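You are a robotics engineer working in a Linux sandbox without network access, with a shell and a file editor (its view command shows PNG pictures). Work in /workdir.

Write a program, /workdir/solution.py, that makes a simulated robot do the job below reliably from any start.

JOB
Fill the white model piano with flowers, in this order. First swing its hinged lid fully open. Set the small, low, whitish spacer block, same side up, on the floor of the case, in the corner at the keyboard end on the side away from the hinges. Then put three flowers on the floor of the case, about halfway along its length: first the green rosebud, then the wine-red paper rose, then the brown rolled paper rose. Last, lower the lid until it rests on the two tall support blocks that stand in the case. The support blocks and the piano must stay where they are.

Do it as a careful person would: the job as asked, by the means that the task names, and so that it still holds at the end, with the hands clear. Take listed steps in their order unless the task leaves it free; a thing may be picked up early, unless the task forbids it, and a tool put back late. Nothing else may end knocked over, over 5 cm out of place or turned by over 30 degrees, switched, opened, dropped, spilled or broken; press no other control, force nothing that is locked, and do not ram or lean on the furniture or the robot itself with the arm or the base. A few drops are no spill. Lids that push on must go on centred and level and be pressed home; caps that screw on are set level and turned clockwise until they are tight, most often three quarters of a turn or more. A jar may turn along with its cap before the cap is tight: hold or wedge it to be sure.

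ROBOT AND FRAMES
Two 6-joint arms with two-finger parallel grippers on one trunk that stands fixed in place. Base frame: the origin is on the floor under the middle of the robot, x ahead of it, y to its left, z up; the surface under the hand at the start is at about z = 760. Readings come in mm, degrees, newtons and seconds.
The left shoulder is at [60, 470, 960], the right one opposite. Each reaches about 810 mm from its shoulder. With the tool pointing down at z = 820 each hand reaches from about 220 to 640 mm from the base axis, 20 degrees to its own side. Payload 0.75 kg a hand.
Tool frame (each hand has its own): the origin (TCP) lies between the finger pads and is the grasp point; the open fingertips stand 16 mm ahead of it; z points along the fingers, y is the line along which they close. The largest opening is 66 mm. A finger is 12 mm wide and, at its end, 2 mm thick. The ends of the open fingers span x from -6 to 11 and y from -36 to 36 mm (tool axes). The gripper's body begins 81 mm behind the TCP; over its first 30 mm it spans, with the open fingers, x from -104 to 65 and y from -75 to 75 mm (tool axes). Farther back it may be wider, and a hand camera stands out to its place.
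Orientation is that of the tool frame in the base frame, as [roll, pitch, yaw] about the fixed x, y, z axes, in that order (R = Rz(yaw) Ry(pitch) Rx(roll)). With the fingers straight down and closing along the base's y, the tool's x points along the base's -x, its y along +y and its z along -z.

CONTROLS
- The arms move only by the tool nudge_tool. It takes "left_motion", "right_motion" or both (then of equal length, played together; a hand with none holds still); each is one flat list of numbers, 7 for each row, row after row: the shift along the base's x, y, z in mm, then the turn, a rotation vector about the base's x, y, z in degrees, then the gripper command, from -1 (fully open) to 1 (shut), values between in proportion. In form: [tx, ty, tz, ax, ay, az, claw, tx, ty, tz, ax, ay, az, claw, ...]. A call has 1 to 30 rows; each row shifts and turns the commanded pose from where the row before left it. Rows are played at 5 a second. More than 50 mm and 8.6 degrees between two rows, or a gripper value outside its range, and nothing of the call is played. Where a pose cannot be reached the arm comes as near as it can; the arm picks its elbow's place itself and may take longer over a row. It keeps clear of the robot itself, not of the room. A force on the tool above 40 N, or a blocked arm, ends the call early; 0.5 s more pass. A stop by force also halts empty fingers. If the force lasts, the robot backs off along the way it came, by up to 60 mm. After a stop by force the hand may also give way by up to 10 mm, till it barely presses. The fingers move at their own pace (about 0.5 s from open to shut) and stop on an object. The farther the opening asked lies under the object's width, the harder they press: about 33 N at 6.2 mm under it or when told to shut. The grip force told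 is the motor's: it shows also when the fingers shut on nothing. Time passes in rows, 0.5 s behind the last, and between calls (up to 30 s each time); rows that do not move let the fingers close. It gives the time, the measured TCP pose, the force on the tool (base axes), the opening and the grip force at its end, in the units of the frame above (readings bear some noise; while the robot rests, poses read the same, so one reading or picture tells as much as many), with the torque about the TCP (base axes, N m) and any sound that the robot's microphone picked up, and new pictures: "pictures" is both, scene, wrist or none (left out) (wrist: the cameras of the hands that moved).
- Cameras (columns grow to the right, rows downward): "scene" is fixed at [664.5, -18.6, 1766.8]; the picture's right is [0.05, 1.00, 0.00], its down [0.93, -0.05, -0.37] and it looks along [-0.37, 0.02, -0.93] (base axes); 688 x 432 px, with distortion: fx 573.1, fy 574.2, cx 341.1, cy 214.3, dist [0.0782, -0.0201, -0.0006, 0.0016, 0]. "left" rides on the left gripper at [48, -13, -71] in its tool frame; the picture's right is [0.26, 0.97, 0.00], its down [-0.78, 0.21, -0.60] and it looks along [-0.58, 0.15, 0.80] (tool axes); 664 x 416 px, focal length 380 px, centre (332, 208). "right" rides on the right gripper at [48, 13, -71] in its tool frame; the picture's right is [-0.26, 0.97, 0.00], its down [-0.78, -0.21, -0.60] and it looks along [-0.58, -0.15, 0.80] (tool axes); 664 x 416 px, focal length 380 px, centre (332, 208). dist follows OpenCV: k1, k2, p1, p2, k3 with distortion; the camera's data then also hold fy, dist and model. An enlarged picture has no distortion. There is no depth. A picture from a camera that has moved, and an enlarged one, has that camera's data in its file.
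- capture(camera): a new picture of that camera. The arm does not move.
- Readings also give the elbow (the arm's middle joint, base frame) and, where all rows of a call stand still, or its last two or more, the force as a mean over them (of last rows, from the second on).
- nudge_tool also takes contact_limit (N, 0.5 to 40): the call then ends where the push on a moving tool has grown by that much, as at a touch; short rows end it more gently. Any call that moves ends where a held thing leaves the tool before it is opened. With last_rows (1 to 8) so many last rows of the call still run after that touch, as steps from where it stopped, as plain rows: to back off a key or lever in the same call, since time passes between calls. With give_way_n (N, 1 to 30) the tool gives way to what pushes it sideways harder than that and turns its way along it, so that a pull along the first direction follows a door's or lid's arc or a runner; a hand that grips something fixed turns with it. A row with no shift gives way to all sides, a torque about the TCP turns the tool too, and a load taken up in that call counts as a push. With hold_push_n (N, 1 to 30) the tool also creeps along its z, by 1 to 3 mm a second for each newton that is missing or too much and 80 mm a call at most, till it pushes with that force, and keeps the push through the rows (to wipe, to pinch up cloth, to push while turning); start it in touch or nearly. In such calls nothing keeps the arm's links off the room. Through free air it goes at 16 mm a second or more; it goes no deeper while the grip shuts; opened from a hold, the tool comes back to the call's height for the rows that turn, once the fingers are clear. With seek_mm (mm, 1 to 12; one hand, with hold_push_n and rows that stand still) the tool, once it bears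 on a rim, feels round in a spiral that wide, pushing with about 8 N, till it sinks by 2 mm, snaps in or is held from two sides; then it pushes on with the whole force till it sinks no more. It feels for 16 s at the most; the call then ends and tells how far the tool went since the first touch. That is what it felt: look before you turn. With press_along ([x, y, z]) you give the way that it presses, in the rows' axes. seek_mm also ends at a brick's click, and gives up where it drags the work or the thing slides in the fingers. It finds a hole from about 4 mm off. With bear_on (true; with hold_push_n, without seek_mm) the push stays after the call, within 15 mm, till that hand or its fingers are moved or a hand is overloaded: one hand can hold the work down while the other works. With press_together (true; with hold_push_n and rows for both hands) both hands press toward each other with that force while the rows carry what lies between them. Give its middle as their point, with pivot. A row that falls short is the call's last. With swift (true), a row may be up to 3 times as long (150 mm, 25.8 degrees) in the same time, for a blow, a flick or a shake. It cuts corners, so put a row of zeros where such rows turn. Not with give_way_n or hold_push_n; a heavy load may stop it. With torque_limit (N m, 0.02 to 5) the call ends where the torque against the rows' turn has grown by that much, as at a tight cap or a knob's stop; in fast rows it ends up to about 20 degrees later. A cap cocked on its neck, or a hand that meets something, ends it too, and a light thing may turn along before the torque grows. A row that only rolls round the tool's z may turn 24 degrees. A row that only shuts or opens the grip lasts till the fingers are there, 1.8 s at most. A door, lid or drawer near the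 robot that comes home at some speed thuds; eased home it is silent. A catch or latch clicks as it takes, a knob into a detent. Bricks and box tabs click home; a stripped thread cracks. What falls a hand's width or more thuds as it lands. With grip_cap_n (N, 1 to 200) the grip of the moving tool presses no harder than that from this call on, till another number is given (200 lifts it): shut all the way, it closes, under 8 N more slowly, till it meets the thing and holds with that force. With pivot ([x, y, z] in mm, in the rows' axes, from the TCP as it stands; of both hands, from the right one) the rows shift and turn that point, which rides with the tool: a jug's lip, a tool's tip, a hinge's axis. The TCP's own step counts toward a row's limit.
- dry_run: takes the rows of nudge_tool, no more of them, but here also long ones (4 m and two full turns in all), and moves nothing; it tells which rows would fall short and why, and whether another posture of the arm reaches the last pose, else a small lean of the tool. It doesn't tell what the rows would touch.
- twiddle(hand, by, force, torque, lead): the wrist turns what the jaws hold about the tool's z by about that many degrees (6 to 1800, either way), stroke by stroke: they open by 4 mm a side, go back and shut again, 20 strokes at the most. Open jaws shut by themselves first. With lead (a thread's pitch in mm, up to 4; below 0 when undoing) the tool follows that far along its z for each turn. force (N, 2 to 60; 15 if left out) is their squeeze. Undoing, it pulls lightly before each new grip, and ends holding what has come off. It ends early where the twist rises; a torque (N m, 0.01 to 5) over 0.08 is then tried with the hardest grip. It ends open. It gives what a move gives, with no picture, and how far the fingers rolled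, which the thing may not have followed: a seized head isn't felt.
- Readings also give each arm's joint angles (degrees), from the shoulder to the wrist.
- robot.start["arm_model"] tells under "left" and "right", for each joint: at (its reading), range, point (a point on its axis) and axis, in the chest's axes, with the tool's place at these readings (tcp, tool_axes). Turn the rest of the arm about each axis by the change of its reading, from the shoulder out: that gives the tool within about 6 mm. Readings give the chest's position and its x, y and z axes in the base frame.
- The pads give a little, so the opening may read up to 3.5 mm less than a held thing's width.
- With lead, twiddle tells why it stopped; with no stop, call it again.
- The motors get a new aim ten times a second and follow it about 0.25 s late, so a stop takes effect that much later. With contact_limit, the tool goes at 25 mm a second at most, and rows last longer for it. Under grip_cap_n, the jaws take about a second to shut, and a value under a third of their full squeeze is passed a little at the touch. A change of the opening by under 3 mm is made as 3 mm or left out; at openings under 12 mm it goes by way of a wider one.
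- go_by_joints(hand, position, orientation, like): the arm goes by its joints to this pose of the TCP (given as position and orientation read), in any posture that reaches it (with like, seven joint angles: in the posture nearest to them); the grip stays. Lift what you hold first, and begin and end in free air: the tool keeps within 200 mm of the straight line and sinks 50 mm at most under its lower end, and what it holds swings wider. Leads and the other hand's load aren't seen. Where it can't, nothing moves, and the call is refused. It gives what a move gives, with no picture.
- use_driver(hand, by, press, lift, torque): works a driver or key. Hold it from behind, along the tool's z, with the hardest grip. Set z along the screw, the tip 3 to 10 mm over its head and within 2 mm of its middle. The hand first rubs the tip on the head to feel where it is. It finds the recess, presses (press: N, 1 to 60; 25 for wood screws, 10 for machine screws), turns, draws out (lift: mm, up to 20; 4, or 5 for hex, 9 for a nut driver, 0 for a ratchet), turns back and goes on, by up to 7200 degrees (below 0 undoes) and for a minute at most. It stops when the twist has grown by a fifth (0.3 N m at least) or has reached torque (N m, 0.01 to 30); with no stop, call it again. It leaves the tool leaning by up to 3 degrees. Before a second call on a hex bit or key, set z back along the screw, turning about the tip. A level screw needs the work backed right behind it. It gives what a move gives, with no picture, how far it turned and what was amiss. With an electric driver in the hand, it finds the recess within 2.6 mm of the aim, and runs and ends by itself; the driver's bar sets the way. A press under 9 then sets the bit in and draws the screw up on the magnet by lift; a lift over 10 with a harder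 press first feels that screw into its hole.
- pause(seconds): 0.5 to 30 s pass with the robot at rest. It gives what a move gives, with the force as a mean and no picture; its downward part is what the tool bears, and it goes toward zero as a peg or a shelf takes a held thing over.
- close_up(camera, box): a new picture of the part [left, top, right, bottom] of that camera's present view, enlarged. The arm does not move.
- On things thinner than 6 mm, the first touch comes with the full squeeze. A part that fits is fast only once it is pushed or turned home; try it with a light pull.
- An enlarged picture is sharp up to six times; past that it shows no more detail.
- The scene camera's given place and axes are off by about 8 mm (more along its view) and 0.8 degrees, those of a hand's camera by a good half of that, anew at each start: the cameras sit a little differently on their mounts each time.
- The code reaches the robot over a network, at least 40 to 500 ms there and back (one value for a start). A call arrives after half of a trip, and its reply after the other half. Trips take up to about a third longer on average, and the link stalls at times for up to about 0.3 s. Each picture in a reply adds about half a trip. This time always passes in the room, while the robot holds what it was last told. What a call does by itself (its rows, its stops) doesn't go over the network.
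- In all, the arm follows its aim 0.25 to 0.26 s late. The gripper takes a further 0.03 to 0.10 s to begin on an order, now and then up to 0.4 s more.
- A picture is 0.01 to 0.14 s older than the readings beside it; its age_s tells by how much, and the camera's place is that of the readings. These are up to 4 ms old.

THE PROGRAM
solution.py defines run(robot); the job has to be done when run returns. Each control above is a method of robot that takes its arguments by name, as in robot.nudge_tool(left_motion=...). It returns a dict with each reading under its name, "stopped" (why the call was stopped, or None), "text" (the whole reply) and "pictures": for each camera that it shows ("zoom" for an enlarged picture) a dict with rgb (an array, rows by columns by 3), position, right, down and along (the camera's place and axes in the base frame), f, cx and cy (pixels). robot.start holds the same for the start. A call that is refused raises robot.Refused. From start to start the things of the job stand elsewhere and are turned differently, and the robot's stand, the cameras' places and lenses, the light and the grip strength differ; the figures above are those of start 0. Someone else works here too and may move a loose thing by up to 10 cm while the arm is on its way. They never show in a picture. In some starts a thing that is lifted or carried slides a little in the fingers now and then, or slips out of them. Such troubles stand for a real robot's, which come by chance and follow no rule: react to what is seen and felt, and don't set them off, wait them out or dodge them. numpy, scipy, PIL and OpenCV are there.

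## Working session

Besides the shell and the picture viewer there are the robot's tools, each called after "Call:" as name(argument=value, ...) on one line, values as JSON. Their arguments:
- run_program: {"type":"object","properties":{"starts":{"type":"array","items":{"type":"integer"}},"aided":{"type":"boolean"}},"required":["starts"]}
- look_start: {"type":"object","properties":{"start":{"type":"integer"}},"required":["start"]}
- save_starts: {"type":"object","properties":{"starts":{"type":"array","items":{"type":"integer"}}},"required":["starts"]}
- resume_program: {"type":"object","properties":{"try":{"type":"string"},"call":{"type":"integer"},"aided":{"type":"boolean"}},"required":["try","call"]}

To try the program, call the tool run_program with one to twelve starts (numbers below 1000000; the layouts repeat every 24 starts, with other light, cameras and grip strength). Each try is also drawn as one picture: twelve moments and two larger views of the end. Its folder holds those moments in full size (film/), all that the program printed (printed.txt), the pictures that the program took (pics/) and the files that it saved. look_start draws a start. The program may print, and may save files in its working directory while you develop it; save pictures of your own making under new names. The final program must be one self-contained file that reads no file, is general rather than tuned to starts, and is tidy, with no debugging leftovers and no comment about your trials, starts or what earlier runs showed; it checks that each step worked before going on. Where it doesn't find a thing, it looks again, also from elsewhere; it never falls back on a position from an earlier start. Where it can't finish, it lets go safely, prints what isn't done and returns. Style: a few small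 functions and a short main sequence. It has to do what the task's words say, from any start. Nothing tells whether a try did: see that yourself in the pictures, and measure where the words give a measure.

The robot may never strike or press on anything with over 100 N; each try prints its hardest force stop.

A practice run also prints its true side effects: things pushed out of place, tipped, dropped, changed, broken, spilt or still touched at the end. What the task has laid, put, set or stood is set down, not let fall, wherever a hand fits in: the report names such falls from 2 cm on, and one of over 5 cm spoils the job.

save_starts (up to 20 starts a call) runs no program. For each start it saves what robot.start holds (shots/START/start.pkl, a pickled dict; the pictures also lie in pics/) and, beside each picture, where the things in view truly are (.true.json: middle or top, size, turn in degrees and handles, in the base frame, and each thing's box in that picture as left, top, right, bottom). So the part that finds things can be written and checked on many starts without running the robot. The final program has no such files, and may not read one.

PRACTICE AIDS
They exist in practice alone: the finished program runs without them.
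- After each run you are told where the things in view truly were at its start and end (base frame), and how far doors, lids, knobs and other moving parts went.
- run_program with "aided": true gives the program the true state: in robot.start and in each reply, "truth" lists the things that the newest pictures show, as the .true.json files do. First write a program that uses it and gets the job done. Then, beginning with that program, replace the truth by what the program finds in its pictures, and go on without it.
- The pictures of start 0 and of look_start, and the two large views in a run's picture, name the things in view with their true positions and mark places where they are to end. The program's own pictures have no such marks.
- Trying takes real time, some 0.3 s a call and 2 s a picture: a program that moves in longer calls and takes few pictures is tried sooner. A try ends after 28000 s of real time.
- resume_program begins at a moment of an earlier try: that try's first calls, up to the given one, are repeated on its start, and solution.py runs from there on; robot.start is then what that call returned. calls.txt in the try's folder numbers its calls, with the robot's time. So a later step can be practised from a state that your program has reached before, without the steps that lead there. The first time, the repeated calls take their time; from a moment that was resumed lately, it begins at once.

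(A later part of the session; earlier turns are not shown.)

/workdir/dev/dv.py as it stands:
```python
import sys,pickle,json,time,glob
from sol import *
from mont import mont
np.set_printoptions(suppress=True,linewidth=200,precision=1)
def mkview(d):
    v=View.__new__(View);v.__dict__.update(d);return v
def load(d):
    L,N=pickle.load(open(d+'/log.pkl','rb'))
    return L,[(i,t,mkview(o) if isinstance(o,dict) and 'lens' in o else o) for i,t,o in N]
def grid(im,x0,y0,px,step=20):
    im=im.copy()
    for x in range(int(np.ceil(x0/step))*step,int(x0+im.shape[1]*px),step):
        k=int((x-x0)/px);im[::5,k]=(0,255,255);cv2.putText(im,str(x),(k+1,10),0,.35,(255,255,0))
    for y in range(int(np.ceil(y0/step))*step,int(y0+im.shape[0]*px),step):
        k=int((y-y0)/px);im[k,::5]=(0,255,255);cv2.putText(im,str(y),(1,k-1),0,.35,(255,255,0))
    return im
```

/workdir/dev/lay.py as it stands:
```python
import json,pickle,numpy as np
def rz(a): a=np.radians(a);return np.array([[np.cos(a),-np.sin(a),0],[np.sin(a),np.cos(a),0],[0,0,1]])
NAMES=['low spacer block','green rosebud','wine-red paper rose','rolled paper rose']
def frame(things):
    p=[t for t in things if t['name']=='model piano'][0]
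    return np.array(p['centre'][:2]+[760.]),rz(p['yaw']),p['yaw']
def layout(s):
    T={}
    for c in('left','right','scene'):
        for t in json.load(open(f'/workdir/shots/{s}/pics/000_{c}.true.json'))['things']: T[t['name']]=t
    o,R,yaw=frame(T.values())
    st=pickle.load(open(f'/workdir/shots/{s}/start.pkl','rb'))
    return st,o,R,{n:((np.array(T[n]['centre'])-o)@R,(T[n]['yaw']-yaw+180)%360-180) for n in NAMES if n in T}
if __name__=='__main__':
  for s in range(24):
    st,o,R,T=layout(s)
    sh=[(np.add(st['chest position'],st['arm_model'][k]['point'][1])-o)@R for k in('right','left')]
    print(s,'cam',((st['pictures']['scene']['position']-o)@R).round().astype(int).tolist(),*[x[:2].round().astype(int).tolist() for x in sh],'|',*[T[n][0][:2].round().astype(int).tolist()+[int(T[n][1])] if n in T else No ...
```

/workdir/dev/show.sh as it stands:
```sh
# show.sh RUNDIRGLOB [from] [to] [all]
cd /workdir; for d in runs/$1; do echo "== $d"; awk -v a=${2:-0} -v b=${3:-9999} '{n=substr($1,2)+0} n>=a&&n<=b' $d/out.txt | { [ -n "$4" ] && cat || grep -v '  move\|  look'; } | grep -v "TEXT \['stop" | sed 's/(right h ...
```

Call:
run_program(starts=[24,25,26,27,28,29,37,38,41,42,43,47], aided=true)

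```text
start 24: the program ran to its end; ended at 417 s after 173 calls; force stops 0; side effects: none; picture: runs/023_start24/film.png
truly, at the start (base frame, mm): piano lid middle [499.0, -68.0, 873.0], turned to 11.9 degrees (shut 12.0, open 96.0); low spacer block middle [465.0, -206.0, 768.0], turned 151.0 degrees; green rosebud middle [376.0, -119.0, 773.0], turned -112.0 degrees; piano case top [513.0, -57.0, 835.0], turned -135.0 degrees; wine-red paper rose middle [416.0, -177.0, 774.0], turned -46.0 degrees; rolled paper rose middle [556.0, 184.0, 768.0], turned 31.0 degrees; tall support block middle [445.0, -38.0, 853.0], turned -135.0 degrees; tall support block middle [530.0, -124.0, 853.0], turned -135.0 degrees; model piano middle [488.0, -78.0, 808.0], turned -135.0 degrees; sanding block middle [530.0, -361.0, 775.0], turned -45.0 degrees
truly, at the end (base frame, mm): piano lid middle [499.0, -68.0, 873.0], turned to 11.9 degrees (shut 12.0, open 96.0); low spacer block middle [420.0, -68.0, 843.0], turned -45.0 degrees; piano case front corner top [415.0, -68.0, 835.0], turned -135.0 degrees; green rosebud middle [501.0, -40.0, 848.0], turned -37.0 degrees; piano case top [513.0, -57.0, 835.0], turned -135.0 degrees; wine-red paper rose middle [525.0, -73.0, 849.0], turned -20.0 degrees; rolled paper rose middle [486.0, -70.0, 842.0], turned 79.0 degrees; sanding block middle [530.0, -361.0, 775.0], turned -45.0 degrees; piece of cream muslin middle [449.0, -721.0, 860.0], its own corners [[473.0, -599.0, 861.0], [329.0, -734.0, 861.0], [422.0, -837.0, 861.0], [566.0, -703.0, 861.0]], 100% lying open; tall support block middle [530.0, -124.0, 853.0], turned -135.0 degrees; sponge middle [647.0, -484.0, 776.0]
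truly, parts that move: piano lid turns from 12 (shut) to 96 (open) degrees: 11.9 at the start, 11.9 to 96 on the way, 11.9 at the end
Trouble: the right arm was stopped: stopped in row 19 (right hand): the held thing left the tool; the commanded pose is now the measured one

start 25: the program ran to its end; ended at 358 s after 146 calls; force stops 0; side effects: none; picture: runs/023_start25/film.png
truly, at the start (base frame, mm): piano lid middle [534.0, -104.0, 873.0], turned to 11.9 degrees (shut 12.0, open 96.0); low spacer block middle [432.0, -233.0, 768.0], turned 16.0 degrees; green rosebud middle [351.0, -114.0, 773.0], turned -149.0 degrees; piano case top [549.0, -92.0, 835.0], turned -135.0 degrees; wine-red paper rose middle [394.0, -192.0, 774.0], turned -26.0 degrees; rolled paper rose middle [556.0, 18.0, 768.0], turned -3.0 degrees; tall support block middle [480.0, -73.0, 853.0], turned -135.0 degrees; tall support block middle [566.0, -159.0, 853.0], turned -135.0 degrees; model piano middle [523.0, -113.0, 808.0], turned -135.0 degrees
truly, at the end (base frame, mm): piano lid middle [534.0, -104.0, 873.0], turned to 11.9 degrees (shut 12.0, open 96.0); low spacer block middle [457.0, -100.0, 843.0], turned 135.0 degrees; piano case front corner top [450.0, -103.0, 835.0], turned -135.0 degrees; green rosebud middle [531.0, -74.0, 848.0], turned -169.0 degrees; piano case top [549.0, -92.0, 835.0], turned -135.0 degrees; wine-red paper rose middle [563.0, -103.0, 849.0], turned -11.0 degrees; rolled paper rose middle [520.0, -105.0, 843.0], turned 81.0 degrees; sanding block middle [566.0, -396.0, 775.0], turned -45.0 degrees; piece of cream muslin middle [484.0, -757.0, 860.0], its own corners [[508.0, -635.0, 861.0], [364.0,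 -769.0, 861.0], [457.0, -873.0, 861.0], [601.0, -738.0, 861.0]], 100% lying open; tall support block middle [566.0, -159.0, 853.0], turned -135.0 degrees
truly, parts that move: piano lid turns from 12 (shut) to 96 (open) degrees: 11.9 at the start, 11.9 to 96 on the way, 11.9 at the end

start 26: the program ran to its end; ended at 373 s after 159 calls; force stops 0; side effects: none; picture: runs/023_start26/film.png
truly, at the start (base frame, mm): piano lid middle [534.0, -33.0, 873.0], turned to 11.9 degrees (shut 12.0, open 96.0); low spacer block middle [458.0, -163.0, 768.0], turned 74.0 degrees; piano case front corner top [450.0, -32.0, 835.0], turned -135.0 degrees; green rosebud middle [346.0, -49.0, 773.0], turned -7.0 degrees; piano case top [549.0, -21.0, 835.0], turned -135.0 degrees; wine-red paper rose middle [396.0, -106.0, 774.0], turned -152.0 degrees; rolled paper rose middle [576.0, 149.0, 768.0], turned -128.0 degrees; tall support block middle [480.0, -2.0, 853.0], turned -135.0 degrees; model piano middle [523.0, -42.0, 808.0], turned -135.0 degrees; tall support block middle [566.0, -88.0, 853.0], turned -135.0 degrees
truly, at the end (base frame, mm): piano lid middle [534.0, -33.0, 873.0], turned to 11.9 degrees (shut 12.0, open 96.0); low spacer block middle [456.0, -30.0, 843.0], turned 50.0 degrees; piano case front corner top [450.0, -32.0, 835.0], turned -135.0 degrees; green rosebud middle [535.0, -1.0, 848.0], turned 37.0 degrees; piano case top [549.0, -21.0, 835.0], turned -135.0 degrees; wine-red paper rose middle [552.0, -36.0, 849.0], turned 135.0 degrees; rolled paper rose middle [520.0, -34.0, 843.0], turned -26.0 degrees; piece of cream muslin middle [484.0, -686.0, 860.0], its own corners [[509.0, -564.0, 861.0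], [364.0, -699.0, 861.0], [457.0, -802.0, 861.0], [601.0, -667.0, 861.0]], 100% lying open; sanding block middle [566.0, -325.0, 775.0], turned -45.0 degrees
truly, parts that move: piano lid turns from 12 (shut) to 96 (open) degrees: 11.9 at the start, 11.9 to 96 on the way, 11.9 at the end

start 27: the program ran to its end; ended at 359 s after 154 calls; force stops 0; side effects: none; picture: runs/023_start27/film.png
truly, at the start (base frame, mm): piano lid middle [499.0, -68.0, 873.0], turned to 11.9 degrees (shut 12.0, open 96.0); low spacer block middle [448.0, -224.0, 768.0], turned 167.0 degrees; green rosebud middle [288.0, -83.0, 773.0], turned 94.0 degrees; piano case top [513.0, -57.0, 835.0], turned -135.0 degrees; wine-red paper rose middle [344.0, -129.0, 774.0], turned -21.0 degrees; rolled paper rose middle [551.0, 86.0, 768.0], turned 123.0 degrees; tall support block middle [530.0, -124.0, 853.0], turned -135.0 degrees; model piano middle [488.0, -78.0, 808.0], turned -135.0 degrees
truly, at the end (base frame, mm): piano lid middle [499.0, -68.0, 873.0], turned to 11.9 degrees (shut 12.0, open 96.0); low spacer block middle [422.0, -65.0, 843.0], turned -130.0 degrees; piano case front corner top [415.0, -68.0, 835.0], turned -135.0 degrees; green rosebud middle [502.0, -37.0, 848.0], turned 71.0 degrees; piano case top [513.0, -57.0, 835.0], turned -135.0 degrees; wine-red paper rose middle [530.0, -67.0, 849.0], turned -25.0 degrees; rolled paper rose middle [481.0, -66.0, 843.0], turned 58.0 degrees; piece of cream muslin middle [449.0, -721.0, 860.0], its own corners [[473.0, -599.0, 861.0], [329.0, -734.0, 861.0], [422.0, -838.0, 861.0], [566.0, -703.0, 861.0]], 100% lying open; sanding block middle [530.0, -361.0, 775.0], turned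 -45.0 degrees; tall support block middle [530.0, -124.0, 853.0], turned -135.0 degrees
truly, parts that move: piano lid turns from 12 (shut) to 96 (open) degrees: 11.9 at the start, 11.9 to 96 on the way, 11.9 at the end

start 28: the program ran to its end; ended at 126 s after 67 calls; force stops 0; side effects: none; picture: runs/023_start28/film.png
truly, at the start (base frame, mm): piano lid middle [499.0, -68.0, 873.0], turned to 11.9 degrees (shut 12.0, open 96.0); low spacer block middle [452.0, -214.0, 768.0], turned -113.0 degrees; green rosebud middle [337.0, -132.0, 773.0], turned 62.0 degrees; piano case top [513.0, -57.0, 835.0], turned -135.0 degrees; wine-red paper rose middle [417.0, -167.0, 774.0], turned 135.0 degrees; rolled paper rose middle [591.0, 191.0, 768.0], turned -53.0 degrees; tall support block middle [445.0, -38.0, 853.0], turned -135.0 degrees; tall support block middle [530.0, -124.0, 853.0], turned -135.0 degrees; model piano middle [488.0, -78.0, 808.0], turned -135.0 degrees; sanding block middle [530.0, -361.0, 775.0], turned -45.0 degrees
truly, at the end (base frame, mm): piano lid middle [499.0, -68.0, 873.0], turned to 11.9 degrees (shut 12.0, open 96.0); low spacer block middle [452.0, -214.0, 768.0], turned -113.0 degrees; green rosebud middle [337.0, -132.0, 773.0], turned 62.0 degrees; piano case top [513.0, -57.0, 835.0], turned -135.0 degrees; wine-red paper rose middle [417.0, -167.0, 774.0], turned 135.0 degrees; rolled paper rose middle [368.0, 16.0, 768.0], turned -120.0 degrees; piece of cream muslin middle [449.0, -721.0, 860.0], its own corners [[473.0, -599.0, 861.0], [329.0, -734.0, 861.0], [422.0, -838.0, 861.0], [566.0, -703.0, 861.0]], 100% lying open; sanding block middle [530.0, -361.0, 775.0], turned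 -45.0 degrees; sponge middle [647.0, -484.0, 776.0]
truly, parts that move: piano lid turns from 12 (shut) to 96 (open) degrees: 11.9 at the start, 11.9 to 11.9 on the way, 11.9 at the end
Trouble: the right arm cannot reach its goal
Trouble: the right arm cannot reach its goal
Trouble: the right arm cannot reach its goal
Trouble: the right arm cannot reach its goal
Trouble: the right arm cannot reach its goal
Trouble: the right arm cannot reach its goal
Not done: open the lid; set the spacer block in the case; set the green rosebud in the case; set the wine-red paper rose in the case; set the rolled paper rose in the case; lower the lid

start 29: the program ran to its end; ended at 414 s after 154 calls; force stops 0; side effects: none; picture: runs/023_start29/film.png
truly, at the start (base frame, mm): piano lid middle [534.0, -33.0, 873.0], turned to 11.9 degrees (shut 12.0, open 96.0); low spacer block middle [485.0, -165.0, 768.0], turned 101.0 degrees; piano case front corner top [450.0, -32.0, 835.0], turned -135.0 degrees; green rosebud middle [368.0, -47.0, 773.0], turned 15.0 degrees; piano case top [549.0, -22.0, 835.0], turned -135.0 degrees; wine-red paper rose middle [441.0, -124.0, 774.0], turned 103.0 degrees; rolled paper rose middle [578.0, 168.0, 768.0], turned 41.0 degrees; tall support block middle [480.0, -3.0, 853.0], turned -135.0 degrees; tall support block middle [566.0, -88.0, 853.0], turned -135.0 degrees; model piano middle [523.0, -42.0, 808.0], turned -135.0 degrees
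truly, at the end (base frame, mm): piano lid middle [534.0, -33.0, 873.0], turned to 11.9 degrees (shut 12.0, open 96.0); low spacer block middle [456.0, -30.0, 843.0], turned 49.0 degrees; piano case front corner top [450.0, -32.0, 835.0], turned -135.0 degrees; green rosebud middle [537.0, -2.0, 848.0], turned 67.0 degrees; piano case top [549.0, -22.0, 835.0], turned -135.0 degrees; wine-red paper rose middle [560.0, -35.0, 849.0], turned 106.0 degrees; rolled paper rose middle [520.0, -35.0, 843.0], turned 129.0 degrees; piece of cream muslin middle [484.0, -686.0, 860.0], its own corners [[508.0, -564.0, 861.0], [364.0, -699.0, 861.0], [457.0, -802.0, 861.0], [601.0, -668.0, 861.0]], 100% lying open; sanding block middle [566.0, -325.0, 775.0], turned -45.0 degrees
truly, parts that move: piano lid turns from 12 (shut) to 96 (open) degrees: 11.9 at the start, 11.9 to 96 on the way, 11.9 at the end

start 37: the program ran to its end; ended at 345 s after 136 calls; force stops 0; side effects: rose wine broken; picture: runs/023_start37/film.png
truly, at the start (base frame, mm): piano lid middle [499.0, -68.0, 873.0], turned to 11.9 degrees (shut 12.0, open 96.0); low spacer block middle [434.0, -204.0, 768.0], turned -72.0 degrees; piano case front corner top [415.0, -68.0, 835.0], turned -135.0 degrees; green rosebud middle [330.0, -89.0, 773.0], turned 175.0 degrees; piano case top [513.0, -57.0, 835.0], turned -135.0 degrees; wine-red paper rose middle [380.0, -134.0, 774.0], turned 150.0 degrees; rolled paper rose middle [484.0, 109.0, 768.0], turned -99.0 degrees; tall support block middle [530.0, -124.0, 853.0], turned -135.0 degrees; model piano middle [488.0, -78.0, 808.0], turned -135.0 degrees
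truly, at the end (base frame, mm): piano lid middle [499.0, -68.0, 873.0], turned to 11.9 degrees (shut 12.0, open 96.0); low spacer block middle [421.0, -66.0, 843.0], turned 134.0 degrees; piano case front corner top [415.0, -67.0, 835.0], turned -135.0 degrees; green rosebud middle [502.0, -37.0, 848.0], turned 177.0 degrees; piano case top [513.0, -57.0, 835.0], turned -135.0 degrees; wine-red paper rose middle [526.0, -67.0, 849.0], turned 164.0 degrees; rolled paper rose middle [487.0, -76.0, 843.0], turned 83.0 degrees; sanding block middle [530.0, -361.0, 775.0], turned -45.0 degrees; piece of cream muslin middle [449.0, -721.0, 860.0], its own corners [[473.0, -599.0, 861.0], [329.0, -734.0, 861.0], [422.0, -838.0, 861.0], [566.0, -703.0, 861.0]], 100% lying open; tall support block middle [530.0, -124.0, 853.0], turned -135.0 degrees; sponge middle [647.0, -484.0, 776.0]
truly, parts that move: piano lid turns from 12 (shut) to 96 (open) degrees: 11.9 at the start, 11.9 to 96 on the way, 11.9 at the end

start 38: the program ran to its end; ended at 346 s after 147 calls; force stops 0; side effects: none; picture: runs/023_start38/film.png
truly, at the start (base frame, mm): piano lid middle [499.0, -68.0, 873.0], turned to 11.9 degrees (shut 12.0, open 96.0); low spacer block middle [465.0, -206.0, 768.0], turned -31.0 degrees; green rosebud middle [368.0, -124.0, 773.0], turned -21.0 degrees; piano case top [513.0, -57.0, 835.0], turned -135.0 degrees; wine-red paper rose middle [398.0, -182.0, 774.0], turned 32.0 degrees; rolled paper rose middle [549.0, 114.0, 768.0], turned 155.0 degrees; tall support block middle [445.0, -38.0, 853.0], turned -135.0 degrees; tall support block middle [530.0, -124.0, 853.0], turned -135.0 degrees; model piano middle [488.0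, -78.0, 808.0], turned -135.0 degrees; sanding block middle [530.0, -361.0, 775.0], turned -45.0 degrees
truly, at the end (base frame, mm): piano lid middle [499.0, -68.0, 873.0], turned to 11.9 degrees (shut 12.0, open 96.0); low spacer block middle [420.0, -68.0, 843.0], turned 135.0 degrees; piano case front corner top [415.0, -68.0, 835.0], turned -135.0 degrees; green rosebud middle [502.0, -33.0, 848.0], turned -19.0 degrees; piano case top [513.0, -57.0, 835.0], turned -135.0 degrees; wine-red paper rose middle [529.0, -67.0, 849.0], turned 2.0 degrees; rolled paper rose middle [488.0, -73.0, 843.0], turned 118.0 degrees; piece of cream muslin middle [449.0, -721.0, 860.0], its own corners [[473.0, -599.0, 861.0], [329.0, -734.0, 861.0], [422.0, -838.0, 861.0], [566.0, -703.0, 861.0]], 100% lying open; sanding block middle [530.0, -361.0, 775.0], turned -45.0 degrees; tall support block middle [530.0, -124.0, 853.0], turned -135.0 degrees
truly, parts that move: piano lid turns from 12 (shut) to 96 (open) degrees: 11.9 at the start, 11.9 to 96 on the way, 11.9 at the end

start 41: the program ran to its end; ended at 406 s after 171 calls; force stops 0; side effects: none; picture: runs/023_start41/film.png
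truly, at the start (base frame, mm): piano lid middle [499.0, -68.0, 873.0], turned to 11.9 degrees (shut 12.0, open 96.0); low spacer block middle [454.0, -206.0, 768.0], turned 153.0 degrees; piano case front corner top [415.0, -68.0, 835.0], turned -135.0 degrees; green rosebud middle [351.0, -127.0, 773.0], turned -127.0 degrees; piano case top [513.0, -57.0, 835.0], turned -135.0 degrees; wine-red paper rose middle [402.0, -163.0, 774.0], turned 76.0 degrees; rolled paper rose middle [438.0, 85.0, 768.0], turned -179.0 degrees; tall support block middle [530.0, -124.0, 853.0], turned -135.0 degrees; model piano middle [488.0, -78.0, 808.0], turned -135.0 degrees
truly, at the end (base frame, mm): piano lid middle [551.0, -17.0, 923.0], turned to 96.0 degrees (shut 12.0, open 96.0); low spacer block middle [421.0, -66.0, 843.0], turned -45.0 degrees; piano case front corner top [415.0, -68.0, 835.0], turned -135.0 degrees; green rosebud middle [500.0, -43.0, 848.0], turned -145.0 degrees; piano case top [513.0, -57.0, 835.0], turned -135.0 degrees; wine-red paper rose middle [437.0, -144.0, 774.0], turned 119.0 degrees; rolled paper rose middle [368.0, 15.0, 768.0], turned -162.0 degrees; sanding block middle [530.0, -361.0, 775.0], turned -45.0 degrees; piece of cream muslin middle [449.0, -721.0, 860.0], its own corners [[473.0, -599.0, 861.0], [329.0, -734.0, 861.0], [422.0, -838.0, 861.0], [566.0, -703.0, 861.0]], 100% lying open; tall support block middle [530.0, -124.0, 853.0], turned -135.0 degrees; sponge middle [647.0, -484.0, 776.0]
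truly, parts that move: piano lid turns from 12 (shut) to 96 (open) degrees: 11.9 at the start, 11.9 to 96 on the way, 96 at the end
Trouble: the right arm was stopped: stopped in row 3 (right hand): the held thing left the tool; the commanded pose is now the measured one
Trouble: the right arm was stopped: stopped in row 4 (right hand): the held thing left the tool; the commanded pose is now the measured one
Trouble: the wine-red paper rose is not where it was
Trouble: the right arm was stopped: stopped in row 5 (right hand): the held thing left the tool; the commanded pose is now the measured one
Trouble: the right arm was stopped: stopped in row 4 (right hand): the held thing left the tool; the commanded pose is now the measured one
Trouble: the right arm was stopped: stopped in row 3 (right hand): the held thing left the tool; the commanded pose is now the measured one
Not done: set the wine-red paper rose in the case; set the rolled paper rose in the case; lower the lid

start 42: the program ran to its end; ended at 444 s after 183 calls; force stops 0; side effects: none; picture: runs/023_start42/film.png
truly, at the start (base frame, mm): piano lid middle [499.0, -68.0, 873.0], turned to 11.9 degrees (shut 12.0, open 96.0); low spacer block middle [444.0, -185.0, 768.0], turned 27.0 degrees; green rosebud middle [311.0, -24.0, 773.0], turned -125.0 degrees; piano case top [513.0, -57.0, 835.0], turned -135.0 degrees; wine-red paper rose middle [359.0, -154.0, 774.0], turned 131.0 degrees; rolled paper rose middle [503.0, 159.0, 768.0], turned -149.0 degrees; tall support block middle [445.0, -38.0, 853.0], turned -135.0 degrees; tall support block middle [530.0, -124.0, 853.0], turned -135.0 degrees; model piano middle [488.0, -78.0, 808.0], turned -135.0 degrees
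truly, at the end (base frame, mm): piano lid middle [499.0, -68.0, 873.0], turned to 11.9 degrees (shut 12.0, open 96.0); low spacer block middle [423.0, -64.0, 843.0], turned 50.0 degrees; piano case front corner top [415.0, -68.0, 835.0], turned -135.0 degrees; green rosebud middle [499.0, -38.0, 848.0], turned 5.0 degrees; piano case top [513.0, -57.0, 835.0], turned -135.0 degrees; wine-red paper rose middle [529.0, -56.0, 844.0], turned 33.0 degrees; rolled paper rose middle [487.0, -69.0, 843.0], turned 2.0 degrees; piece of cream muslin middle [449.0, -721.0, 860.0], its own corners [[473.0, -599.0, 861.0], [329.0, -734.0, 861.0], [422.0, -837.0, 861.0], [566.0, -703.0, 861.0]], 100% lying open; sanding block middle [530.0, -361.0, 775.0], turned -45.0 degrees; sponge middle [647.0, -484.0, 776.0]; tall support block middle [530.0, -124.0, 853.0], turned -135.0 degrees
truly, parts that move: piano lid turns from 12 (shut) to 96 (open) degrees: 11.9 at the start, 11.9 to 96 on the way, 11.9 at the end
Trouble: the right arm was stopped: stopped in row 4 (right hand): the held thing left the tool; the commanded pose is now the measured one
Trouble: the right arm was stopped: stopped in row 3 (right hand): the held thing left the tool; the commanded pose is now the measured one

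start 43: the program ran to its end; ended at 409 s after 190 calls; force stops 0; side effects: none; picture: runs/023_start43/film.png
truly, at the start (base frame, mm): piano lid middle [499.0, -68.0, 873.0], turned to 11.9 degrees (shut 12.0, open 96.0); low spacer block middle [441.0, -212.0, 768.0], turned -1.0 degrees; piano case front corner top [415.0, -68.0, 835.0], turned -135.0 degrees; green rosebud middle [350.0, -114.0, 773.0], turned 119.0 degrees; piano case top [513.0, -57.0, 835.0], turned -135.0 degrees; wine-red paper rose middle [381.0, -158.0, 774.0], turned 45.0 degrees; rolled paper rose middle [494.0, 76.0, 768.0], turned -28.0 degrees; tall support block middle [445.0, -38.0, 853.0], turned -135.0 degrees; tall support block middle [530.0, -124.0, 853.0], turned -135.0 degrees; model piano middle [488.0, -78.0, 808.0], turned -135.0 degrees; sanding block middle [530.0, -361.0, 775.0], turned -45.0 degrees
truly, at the end (base frame, mm): piano lid middle [499.0, -68.0, 873.0], turned to 11.9 degrees (shut 12.0, open 96.0); low spacer block middle [423.0, -65.0, 843.0], turned 50.0 degrees; piano case front corner top [415.0, -68.0, 835.0], turned -135.0 degrees; green rosebud middle [505.0, -35.0, 848.0], turned 40.0 degrees; piano case top [513.0, -57.0, 835.0], turned -135.0 degrees; wine-red paper rose middle [527.0, -67.0, 849.0], turned 168.0 degrees; rolled paper rose middle [487.0, -75.0, 843.0], turned 85.0 degrees; piece of cream muslin middle [449.0, -721.0, 860.0], its own corners [[473.0, -599.0, 861.0], [329.0, -734.0, 861.0], [422.0, -838.0, 861.0], [566.0, -703.0, 861.0]], 100% lying open; sanding block middle [530.0, -361.0, 775.0], turned -45.0 degrees; tall support block middle [530.0, -124.0, 853.0], turned -135.0 degrees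; sponge middle [647.0, -484.0, 776.0]
truly, parts that move: piano lid turns from 12 (shut) to 96 (open) degrees: 11.9 at the start, 11.9 to 96 on the way, 11.9 at the end
Trouble: the right hand does not get to its goal

start 47: the program ran to its end; ended at 429 s after 170 calls; force stops 0; side effects: none; picture: runs/023_start47/film.png
truly, at the start (base frame, mm): piano lid middle [499.0, -68.0, 873.0], turned to 11.9 degrees (shut 12.0, open 96.0); low spacer block middle [431.0, -219.0, 768.0], turned 24.0 degrees; green rosebud middle [309.0, -49.0, 773.0], turned 128.0 degrees; piano case top [513.0, -57.0, 835.0], turned -135.0 degrees; wine-red paper rose middle [403.0, -150.0, 774.0], turned 66.0 degrees; rolled paper rose middle [636.0, 134.0, 768.0], turned 105.0 degrees; tall support block middle [530.0, -124.0, 853.0], turned -135.0 degrees; model piano middle [488.0, -78.0, 808.0], turned -135.0 degrees; sanding block middle [530.0, -361.0, 775.0], turned -45.0 degrees
truly, at the end (base frame, mm): piano lid middle [499.0, -68.0, 873.0], turned to 11.9 degrees (shut 12.0, open 96.0); low spacer block middle [423.0, -66.0, 843.0], turned 50.0 degrees; piano case front corner top [415.0, -68.0, 835.0], turned -135.0 degrees; green rosebud middle [502.0, -37.0, 848.0], turned -102.0 degrees; piano case top [513.0, -57.0, 835.0], turned -135.0 degrees; wine-red paper rose middle [525.0, -67.0, 849.0], turned 165.0 degrees; rolled paper rose middle [483.0, -70.0, 843.0], turned 124.0 degrees; piece of cream muslin middle [449.0, -721.0, 860.0], its own corners [[473.0, -599.0, 861.0], [329.0, -734.0, 861.0], [422.0, -838.0, 861.0], [566.0, -703.0, 861.0]], 100% lying open; sanding block middle [530.0, -361.0, 775.0], turned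 -45.0 degrees; tall support block middle [530.0, -124.0, 853.0], turned -135.0 degrees; sponge middle [647.0, -484.0, 776.0]
truly, parts that move: piano lid turns from 12 (shut) to 96 (open) degrees: 11.9 at the start, 11.9 to 96 on the way, 11.9 at the end
Trouble: the wine-red paper rose is not where it was
```

```bash
cd /workdir; N=40 bash dev/show.sh '023_start28' 38 70 all; N=60 bash dev/show.sh '023_start37' 60 200
```

```text
== runs/023_start28
[38] move left 3 to [-262.5 -115.5 25.9] err [ 2.7 0.8 -0.4] q [-33. 60. 44. 16. 73. 107.] F [16.5, -10.9, -2.0] w 23.7
[38] best_release left rolled -15 32.70 -> [ 20. -150. 0.] yaw 105 lean -15 open 33 room 9.0
[39] move left 16 to [ -50. -150. 28.2] err [-0.6 -0.4 3. ] q [-51. 38. 84. 9. 45. 156.] F [-9.9, 10.8, -1.0] w 23.7
[40] look left False cam surprise [0. 0. 0.] tip [ -50.6 -150.2 31.5] moved [0. 0. 0.] res [0. 0. 0.]
[41] move left 4 to [ 20.3 -150.9 33.2] err [-0.5 1.7 -0.2] q [-59. 40. 80. 11. 47. 146.] F [-0.8, 1.8, -3.3] w 23.7
[42] move left 1 to [ 20.3 -150.9 23.2] err [2.7 2.3 2.1] q [-59. 41. 81. 11. 46. 146.] F [-3.7, 7.9, -0.8] w 23.7
[43] move left 1 to [ 20.4 -151.4 24.7] err [1.4 0.1 0.3] q [-59. 41. 80. 12. 47. 146.] F [-2.7, 5.4, -2.2] w 23.7
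[44] move left 2 to [ 20.3 -150.9 14.2] err [2.4 1.3 0.4] q [-59. 42. 81. 11. 45. 146.] F [5.2, -8.8, -0.4] w 23.7
[45] move left 1 to [ 20.3 -151. 14.5] err [-0.1 -1. -0.2] q [-59. 42. 80. 12. 46. 146.] F [-0.5, 0.6, -2.6] w 23.7
[46] move left 3 to [ 20.3 -150.9 8.2] err [-1.6 1.6 -0.2] q [-59. 43. 81. 12. 44. 146.] F [-1.3, 1.4, -1.2] w 23.7
[48] move left 7 to [ 20.3 -150.9 53.2] err [-0.6 -2.9 -0.1] q [-59. 38. 81. 11. 50. 147.] F [-3.0, 4.0, -3.3] w 32.6
[48] bring_near rolled -> None
[50] move left 31 to [-272.9 -458.3 337.9] err [-0.7 3.1 4.4] q [ -6. -9. 89. 0. 100. -5.] F [6.8, 0.0, 5.9] w 32.6
[50] look right True cam surprise [-13. 1.2 -4.4] tip [199.3 -45. 333.6] moved [-5.7 6.1 -3.6] res [ 0. 0. -0.]
[51] move right 9 to [165. 30. 200.] err [ 1.4 -0.7 0.2] q [39. 12. 90. 2. 75. -3.] F [-3.9, -2.4, -2.4] w 65.9
[52] look right True cam surprise [-7.3 -2.1 0.5] tip [159.8 27.1 200.6] moved [-6.6 -2.3 0.4] res [ 0.1 0. -0. ]
[53] move right 7 to [165. 30. 160.] err [-1.9 1.4 -1.4] q [38. 13. 96. 2. 67. 42.] F [8.7, 7.9, 3.2] w 65.9
[54] look right True cam surprise [ 3.2 -1.3 0.4] tip [165.1 29.5 159. ] moved [ 1.8 -1.9 0.5] res [-0.2 0.1 -0.1]
[54] find_mount right -> True
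[56] move right 10 to [ 80.7 -64. 152.6] err [-0.5 1. -2.3] q [ 51. 10. 114. -12. 16. 107.] F [8.0, 8.6, 2.1] w 52.0
[56] PRINT Trouble: the right arm cannot reach its goal
[56] free_hands -> None
[58] move right 1 to [ 80.7 -64. 152.6] err [ 1. 0. -2.4] q [ 51. 10. 114. -11. 16. 106.] F [1.9, -0.2, -2.9] w 52.0
[58] PRINT Trouble: the right arm cannot reach its goal
[58] free_hands -> None
[60] move right 1 to [ 80.7 -64. 152.6] err [ 0.5 -1. 1.7] q [ 51. 9. 114. -10. 16. 105.] F [5.1, 4.9, 2.7] w 52.0
[60] PRINT Trouble: the right arm cannot reach its goal
[60] free_hands -> None
[62] move right 1 to [ 80.7 -64. 152.6] err [ 0.1 0.6 -1. ] q [ 51. 9. 114. -12. 16. 107.] F [6.4, 8.5, 2.3] w 52.0
[62] PRINT Trouble: the right arm cannot reach its goal
[62] free_hands -> None
[64] move right 1 to [ 80.7 -64. 152.6] err [ 1.5 -1. -2.2] q [ 51. 9. 114. -10. 16. 105.] F [4.8, 9.4, 1.2] w 52.0
[64] PRINT Trouble: the right arm cannot reach its goal
[64] free_hands -> None
[66] move right 1 to [ 80.7 -64. 152.6] err [ 0.9 1.2 -1.5] q [ 51. 9. 114. -12. 16. 107.] F [-2.1, -1.9, -3.0] w 52.0
[66] PRINT Trouble: the right arm cannot reach its goal
[66] free_hands -> None
[66] PRINT Not done: open the lid; set the spacer block in the case; set the green rosebud in the case; set the wine-red paper rose in the case; set the rolled paper rose
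[67] move right 14 to [350. 172. 340.1] err [0.1 0.7 0.8] q [ 5. -10. 90. -0. 100. 5.] F [-5.5, -0.8, -6.5] w 52.0
== runs/023_start37
[63] best_release right spacer 0 34.80 -> [ 37. -55. 75.] yaw 0 lean 0 open 35 room 2.8
[73] find spacer -> [ 38. -54.5 75. ] 88 T [ 38.9 -55.9 83. ] tilt 0
[73] find green -> [ 118.8 -102.2 0. ] 72 T [ 119.5 -103.9 13. ] tilt 0
[73] plan -> [ 118.8 -102.2 0. ] yaw 207 lean -25 open 46 room 10.2
[75] match green -> 0.99 [ 119.5 -103.1 0. ] 46 T [ 119.5 -103.9 13. ] tilt 0
[79] best_release right green -25 29.80 -> [-39. -18. 75.] yaw -150 lean -25 open 30 room 7.4
[89] find green -> [-39. -18. 75.] 63 T [-38.9 -19.1 88. ] tilt 0
[89] find wine-r -> [113.6 -33.8 0. ] 18 T [116. -36.8 14. ] tilt 0
[89] plan -> [113.6 -33.8 0. ] yaw 18 lean 30 open 49 room 18.0
[91] match wine-r -> 0.81 [117. -35.5 0. ] 27 T [116. -36.8 14. ] tilt 0
[95] best_release right wine-r 30 31.10 -> [-35. 22. 75.] yaw 45 lean 30 open 31 room 6.9
[105] find wine-r -> [-36.1 21.3 75. ] 40 T [-34.6 19.1 89. ] tilt 0
[105] find rolled -> [ 91.2 -152.3 0. ] -76 T [ 92.6 -152. 8. ] tilt 0
[105] plan -> [ 91.2 -152.3 0. ] yaw -46 lean 20 open 44 room 18.0
[107] match rolled -> 1.00 [ 90. -149.4 0. ] -52 T [ 92.6 -152. 8. ] tilt 0
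[112] best_release right rolled 20 30.80 -> [-4. -4. 75.] yaw 0 lean 20 open 31 room 9.0
[122] find rolled -> [-1.8 -4.1 75. ] 61 T [-0. -2.8 83. ] tilt 0
[126] lid_angle_in 96.00 -> 96.25
[131] TEXT ['heard: thud']
[135] lid_angle_in 12.00 -> 12.00
[136] real 442 cpu 47
```

```bash
cd /workdir && N=60 bash dev/show.sh '023_start41' 90 200; N=60 bash dev/show.sh '023_start42' 90 200; cat dev/g1.py dev/v1.py
```

```text
== runs/023_start41
[90] best_release right green 30 33.40 -> [-35. -18. 75.] yaw -45 lean 30 open 33 room 5.4
[102] find green -> [-33.5 -16.6 75. ] 68 T [-33.2 -16.3 88. ] tilt 0
[102] find wine-r -> [120.2 1.6 0. ] -58 T [120.9 -0.7 14. ] tilt 0
[102] plan -> [120.2 1.6 0. ] yaw -28 lean 35 open 52 room 9.0
[104] match wine-r -> 0.94 [122.7 0. 0. ] -28 T [120.9 -0.7 14. ] tilt 0
[108] PRINT Trouble: the right arm was stopped: stopped in row 3 : the held thing left the tool
[109] free_hands -> None
[112] find wine-r -> [86.6 13.5 0. ] -30 T [88.4 12. 14. ] tilt 0
[112] plan -> [86.6 13.5 0. ] yaw 180 lean -25 open 52 room 4.4
[114] match wine-r -> 0.92 [87.9 14. 0. ] -29 T [88.4 12. 14. ] tilt 0
[118] PRINT Trouble: the right arm was stopped: stopped in row 4 : the held thing left the tool
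[120] free_hands -> None
[123] find wine-r -> [74.7 16. 0. ] -17 T [75.7 14.8 14. ] tilt 0
[123] plan -> [74.7 16. 0. ] yaw 13 lean 30 open 52 room 6.7
[125] match wine-r -> 0.00 None
[125] PRINT Trouble: the wine-red paper rose is not where it was
[126] free_hands -> None
[140] find wine-r -> [127.7 -9.1 0. ] -24 T [128.7 -11.3 14. ] tilt 0
[140] plan -> [127.7 -9.1 0. ] yaw -24 lean 30 open 49 room 18.0
[142] match wine-r -> 0.82 [130.9 -11.8 0. ] -19 T [128.7 -11.3 14. ] tilt 0
[145] PRINT Trouble: the right arm was stopped: stopped in row 5 : the held thing left the tool
[146] free_hands -> None
[149] find wine-r -> [96.1 7.5 0. ] -34 T [97.6 5.7 14. ] tilt 0
[149] plan -> [96.1 7.5 0. ] yaw -4 lean 25 open 52 room 6.9
[151] match wine-r -> 0.95 [99.8 7.3 0. ] -9 T [97.6 5.7 14. ] tilt 0
[156] PRINT Trouble: the right arm was stopped: stopped in row 4 : the held thing left the tool
[158] free_hands -> None
[161] find wine-r -> [87.7 11.7 0. ] -25 T [89.1 9.9 14. ] tilt 0
[161] plan -> [87.7 11.7 0. ] yaw 5 lean 25 open 52 room 7.2
[163] match wine-r -> 0.94 [91.1 12.3 0. ] 0 T [89.1 9.9 14. ] tilt 0
[168] PRINT Trouble: the right arm was stopped: stopped in row 3 : the held thing left the tool
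[170] free_hands -> None
[170] PRINT Not done: set the wine-red paper rose in the case; set the rolled paper rose in the case; lower the lid
[171] real 489 cpu 49
== runs/023_start42
[99] find green -> [-37.3 -17.7 75. ] 51 T [-36.8 -18.4 88. ] tilt 0
[99] find wine-r -> [143.3 -34.4 0. ] -4 T [145. -37.5 14. ] tilt 0
[99] plan -> [143.3 -34.4 0. ] yaw 191 lean -15 open 50 room 16.8
[101] match wine-r -> 0.94 [144. -33.8 0. ] 0 T [145. -37.5 14. ] tilt 0
[105] best_release right wine-r -15 34.00 -> [-27. 18. 75.] yaw -150 lean -15 open 34 room 4.7
[106] PRINT Trouble: the right arm was stopped: stopped in row 4 : the held thing left the tool
[108] free_hands -> None
[111] find wine-r -> [119.5 -2.4 0. ] 28 T [120.2 -0. 9. ] tilt 119
[111] plan -> [119.5 -2.4 0. ] yaw 28 lean 30 open 49 room 18.0
[113] match wine-r -> 0.98 [125.9 0.1 0. ] 18 T [120.2 -0. 9. ] tilt 119
[118] PRINT Trouble: the right arm was stopped: stopped in row 3 : the held thing left the tool
[120] free_hands -> None
[123] find wine-r -> [112.3 -8.2 0. ] 56 T [111.7 -7.1 9. ] tilt 119
[123] plan -> [112.3 -8.2 0. ] yaw 401 lean 30 open 50 room 16.8
[125] match wine-r -> 0.99 [118.6 -4.5 0. ] 37 T [111.7 -7.1 9. ] tilt 119
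[130] best_release right wine-r 30 33.90 -> [-35. 22. 75.] yaw 45 lean 30 open 34 room 6.9
[143] find wine-r -> [-42.3 10.8 75. ] 82 T [-44.5 13.4 84. ] tilt 119
[143] find rolled -> [ 20.8 -148.6 0. ] 10 T [ 19.8 -151.3 8. ] tilt 0
[143] plan -> [ 20.8 -148.6 0. ] yaw 280 lean 25 open 44 room 18.0
[145] match rolled -> 0.99 [ 20.2 -146.8 0. ] -88 T [ 19.8 -151.3 8. ] tilt 0
[155] best_release right rolled 25 32.00 -> [-8. -4. 75.] yaw 15 lean 25 open 32 room 9.0
[168] find rolled -> [-7.7 -6.3 75. ] 37 T [-5.7 -7.1 83. ] tilt 0
[172] lid_angle_in 96.00 -> 96.25
[182] lid_angle_in 12.00 -> 11.75
[183] real 526 cpu 49
"""per call: width, grip force, true place of a thing: g1.py RUN idx from to"""
from dv import *
from lay import NAMES,rz
d=glob.glob('../runs/'+sys.argv[1])[0];L,N=load(d);n=NAMES[int(sys.argv[2])]
p=[t for t in L[0][2]['truth'] if t['name']=='model piano'][0]
M={}
for l in open(d+'/out.txt'):
    if '  move' in l:
        a=[np.array(x.split(']')[0].split(),float) for x in l.split('[')[2:4]];M[int(l[1:l.index(']')])]=a[0]+a[1]
for i in range(int(sys.argv[3]),int(sys.argv[4])+1):
    c,k,r=L[i];s='left' if 'left_motion' in k else 'right'
    t=[t for t in r.get('truth') or [] if t['name']==n]
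    print(i,c[:5],len(k.get(s+'_motion',[]))//7,r.get('time'),'w',r.get(s+'_width'),'f',r.get(s+'_grasp_force'),M.get(i,''),*(['T',(np.array(t[0]['centre'])-[*p['centre'][:2],760])@rz(p['yaw']),t[0]['yaw']+135,t[0]['tilt']] if t else []),(r.get('stopped') or '')[:18])
from dv import *
L,N=load(glob.glob('../runs/'+sys.argv[1]+'*')[0])
V={i:v for i,t,v in N if t in('wrist','zoom')}
ims=[]
for i in map(int,sys.argv[4:]):
    im=V[i].rgb.copy();cv2.putText(im,str(i),(5,25),0,.9,(255,255,0),2);ims.append(im)
mont(ims,'../view/a.png',int(sys.argv[2]),float(sys.argv[3]))
```

```bash
cd /workdir/dev && python3 g1.py 023_start37 2 88 106; python3 g1.py 023_start41 2 102 170 | grep -v close| cut -c1-140; grep -h -B2 -A1 "best_release right wine" ../runs/023*/out.txt | grep move | awk '{print $NF}' | tr '\n' ' '; python3 v1.py 023_start41 3 0.7 104 114 125 142 151 163
```

```text
88 nudge 21 219.4 w 29.8 f 0.1 [344.  165.4 344.9] T [116.  -36.8  14. ] 285.0 0 
89 close 0 None w None f None  T [116.  -36.8  14. ] 285.0 0 
90 nudge 20 225.6 w 48.7 f 0.1 [132.2 -27.3  43.5] T [116.  -36.8  14. ] 285.0 0 
91 nudge 1 226.4 w 48.7 f 0.0  T [116.  -36.8  14. ] 285.0 0 
92 nudge 6 229.4 w 48.7 f 0.0 [126.4 -32.4  32.1] T [116.  -36.8  14. ] 285.0 0 
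93 nudge 9 232.0 w 48.7 f 0.1 [113.4 -36.9   9.6] T [116.  -36.8  14. ] 285.0 0 
94 nudge 5 236.2 w 15.6 f 8.9  T [115.3 -37.5  14. ] 274.0 1 
95 nudge 7 238.2 w 16.1 f 3.8 [111.6 -37.   27.9] T [113.8 -37.5  31. ] 273.0 1 
96 nudge 10 241.0 w 17.0 f 2.6 [111.2   0.  131.1] T [113.1  -0.  134. ] 301.0 1 
97 nudge 1 241.8 w 17.0 f 2.7  T [113.1  -0.  134. ] 301.0 1 
98 nudge 10 244.9 w 17.0 f 2.2 [-39.   21.5 134.5] T [-36.1  21.9 138. ] 300.0 1 
99 nudge 6 246.7 w 17.0 f 2.7 [-37.4  19.1 115.3] T [-33.9  19.8 119. ] 300.0 0 
100 nudge 8 248.9 w 17.0 f 2.0 [-38.   19.8  91.9] T [-34.6  20.5  95. ] 301.0 1 
101 nudge 7 251.1 w 17.0 f 2.6 [-37.6  18.7  85.4] T [-34.6  19.1  89. ] 300.0 1 
102 nudge 2 252.5 w 31.9 f 0.0  T [-34.6  19.1  89. ] 299.0 0 
103 nudge 11 255.4 w 31.9 f 0.1 [-36.2  18.9 123.9] T [-34.6  19.1  89. ] 299.0 0 
104 nudge 19 260.0 w 31.9 f 0.0 [343.1 166.2 346.9] T [-34.6  19.1  89. ] 299.0 0 
105 close 0 None w None f None  T [-34.6  19.1  89. ] 299.0 0 
106 nudge 23 266.8 w 43.9 f 0.0 [ 101.5 -163.9   45.7] T [-34.6  19.1  89. ] 299.0 0 
103 nudge 21 255.8 w 51.3 f 0.0 [139.8  -9.8  40.5] T [120.9  -0.7  14. ] 211.0 0 
104 nudge 1 256.8 w 51.3 f 0.1  T [120.9  -0.7  14. ] 211.0 0 
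105 nudge 6 259.7 w 51.3 f 0.0 [131.8  -4.4  31.5] T [120.9  -0.7  14. ] 211.0 0 
106 nudge 9 262.3 w 51.3 f 0.1 [119.3   3.7   9.5] T [120.9  -0.7  14. ] 211.0 0 
107 nudge 5 264.0 w 51.3 f 0.2 [118.8   2.6   9.8] T [120.9  -0.7  14. ] 211.0 0 
108 nudge 5 267.8 w 10.5 f 0.1  T [98.3  7.8 14. ] 245.0 0 stopped in row 3 (
109 nudge 8 270.2 w 0.0 f 16.8 [137.6  -6.   30.7] T [88.4 12.  14. ] 239.0 0 
110 nudge 23 275.6 w 0.0 f 16.9 [342.9 168.6 344.5] T [88.4 12.  14. ] 239.0 0 
113 nudge 24 282.9 w 51.0 f 0.1 [103.2  14.7  44.2] T [88.4 12.  14. ] 239.0 0 
114 nudge 1 283.9 w 51.0 f 0.0  T [88.4 12.  14. ] 239.0 0 
115 nudge 6 286.9 w 51.0 f 0.1 [97.7 13.  33.9] T [88.4 12.  14. ] 239.0 0 
116 nudge 9 289.4 w 51.0 f 0.0 [85.2 15.1  8.6] T [88.4 12.  14. ] 239.0 0 
117 nudge 5 293.9 w 16.7 f 2.0  T [76.4 15.6 14. ] 246.0 1 
118 nudge 7 295.9 w 0.0 f 0.1 [83.8 14.5 28. ] T [75.7 14.8 14. ] 249.0 0 stopped in row 4 (
119 nudge 2 297.6 w 12.2 f 0.0  T [75.7 14.8 14. ] 249.0 0 
120 nudge 7 299.8 w 12.2 f 0.0 [97.8 13.6 51.5] T [75.7 14.8 14. ] 249.0 0 
121 nudge 24 305.3 w 12.2 f 0.0 [348.  171.6 342.2] T [75.7 14.8 14. ] 249.0 0 
124 nudge 19 311.6 w 51.0 f 0.1 [94.9 20.1 42.9] T [128.7 -11.3  14. ] 243.0 0 
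125 nudge 1 312.6 w 51.0 f 0.0  T [128.7 -11.3  14. ] 243.0 0 
126 nudge 8 316.0 w 51.0 f 0.0 [106.4  21.7  71.5] T [128.7 -11.3  14. ] 243.0 0 
127 nudge 18 320.4 w 51.0 f 0.0 [345.8 167.1 341.4] T [128.7 -11.3  14. ] 243.0 0 
141 nudge 20 332.3 w 47.9 f 0.0 [147.8 -15.3  42.1] T [128.7 -11.3  14. ] 243.0 0 
142 nudge 1 333.2 w 47.9 f 0.0  T [128.7 -11.3  14. ] 243.0 0 
143 nudge 6 336.2 w 47.9 f 0.0 [137.3 -15.   34.4] T [128.7 -11.3  14. ] 243.0 0 
144 nudge 9 338.7 w 47.9 f 0.1 [125.8  -9.4   8.4] T [128.7 -11.3  14. ] 243.0 0 
145 nudge 5 342.9 w 0.0 f 1.5  T [97.6  5.7 14. ] 234.0 0 stopped in row 5 (
146 nudge 8 345.2 w 0.0 f 1.9 [139.3 -15.8  32.9] T [97.6  5.7 14. ] 234.0 0 
147 nudge 21 350.1 w 0.0 f 2.2 [348.1 168.9 342.4] T [97.6  5.7 14. ] 234.0 0 
150 nudge 18 355.9 w 51.7 f 0.1 [112.1   7.7  44.5] T [97.6  5.7 14. ] 234.0 0 
151 nudge 1 356.8 w 51.7 f 0.1  T [97.6  5.7 14. ] 234.0 0 
152 nudge 6 359.9 w 51.7 f 0.2 [105.4   7.2  35. ] T [97.6  5.7 14. ] 234.0 0 
153 nudge 9 362.4 w 51.7 f 0.1 [98.7  8.1  6.5] T [97.6  5.7 14. ] 234.0 0 
154 nudge 5 364.1 w 51.7 f 0.1 [96.3  8.5  7.7] T [97.6  5.7 14. ] 234.0 0 
155 nudge 5 368.2 w 18.4 f 2.4  T [89.8  9.2 14. ] 244.0 1 
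156 nudge 7 370.2 w 0.0 f 9.3 [92.1  8.9 27.5] T [89.1  9.9 14. ] 242.0 0 stopped in row 4 (
157 nudge 2 371.5 w 11.9 f 0.1  T [89.1  9.9 14. ] 242.0 0 
158 nudge 8 374.1 w 11.9 f 0.0 [106.4   7.5  51.3] T [89.1  9.9 14. ] 242.0 0 
159 nudge 17 378.2 w 11.9 f 0.0 [346.5 169.  344.3] T [89.1  9.9 14. ] 242.0 0 
162 nudge 18 384.1 w 51.0 f 0.0 [104.   13.8  43.1] T [89.1  9.9 14. ] 242.0 0 
163 nudge 1 385.1 w 51.0 f 0.0  T [89.1  9.9 14. ] 242.0 0 
164 nudge 6 388.2 w 51.0 f 0.0 [98.  12.4 33.1] T [89.1  9.9 14. ] 242.0 0 
165 nudge 9 390.7 w 51.0 f 0.1 [89.1 13.9  9. ] T [89.1  9.9 14. ] 242.0 0 
166 nudge 5 392.5 w 51.0 f 0.0 [86.4 12.3 10. ] T [89.1  9.9 14. ] 242.0 0 
167 nudge 5 396.5 w 19.0 f 1.1  T [84.1 10.6 14. ] 254.0 0 
168 nudge 7 398.6 w 0.0 f 7.1 [85.7 10.5 25.9] T [82.7 10.6 14. ] 254.0 0 stopped in row 3 (
169 nudge 2 399.7 w 11.9 f 0.1  T [82.7 10.6 14. ] 254.0 0 
170 nudge 8 402.0 w 11.9 f 0.2 [100.2  12.   49.2] T [82.7 10.6 14. ] 254.0 0 
```

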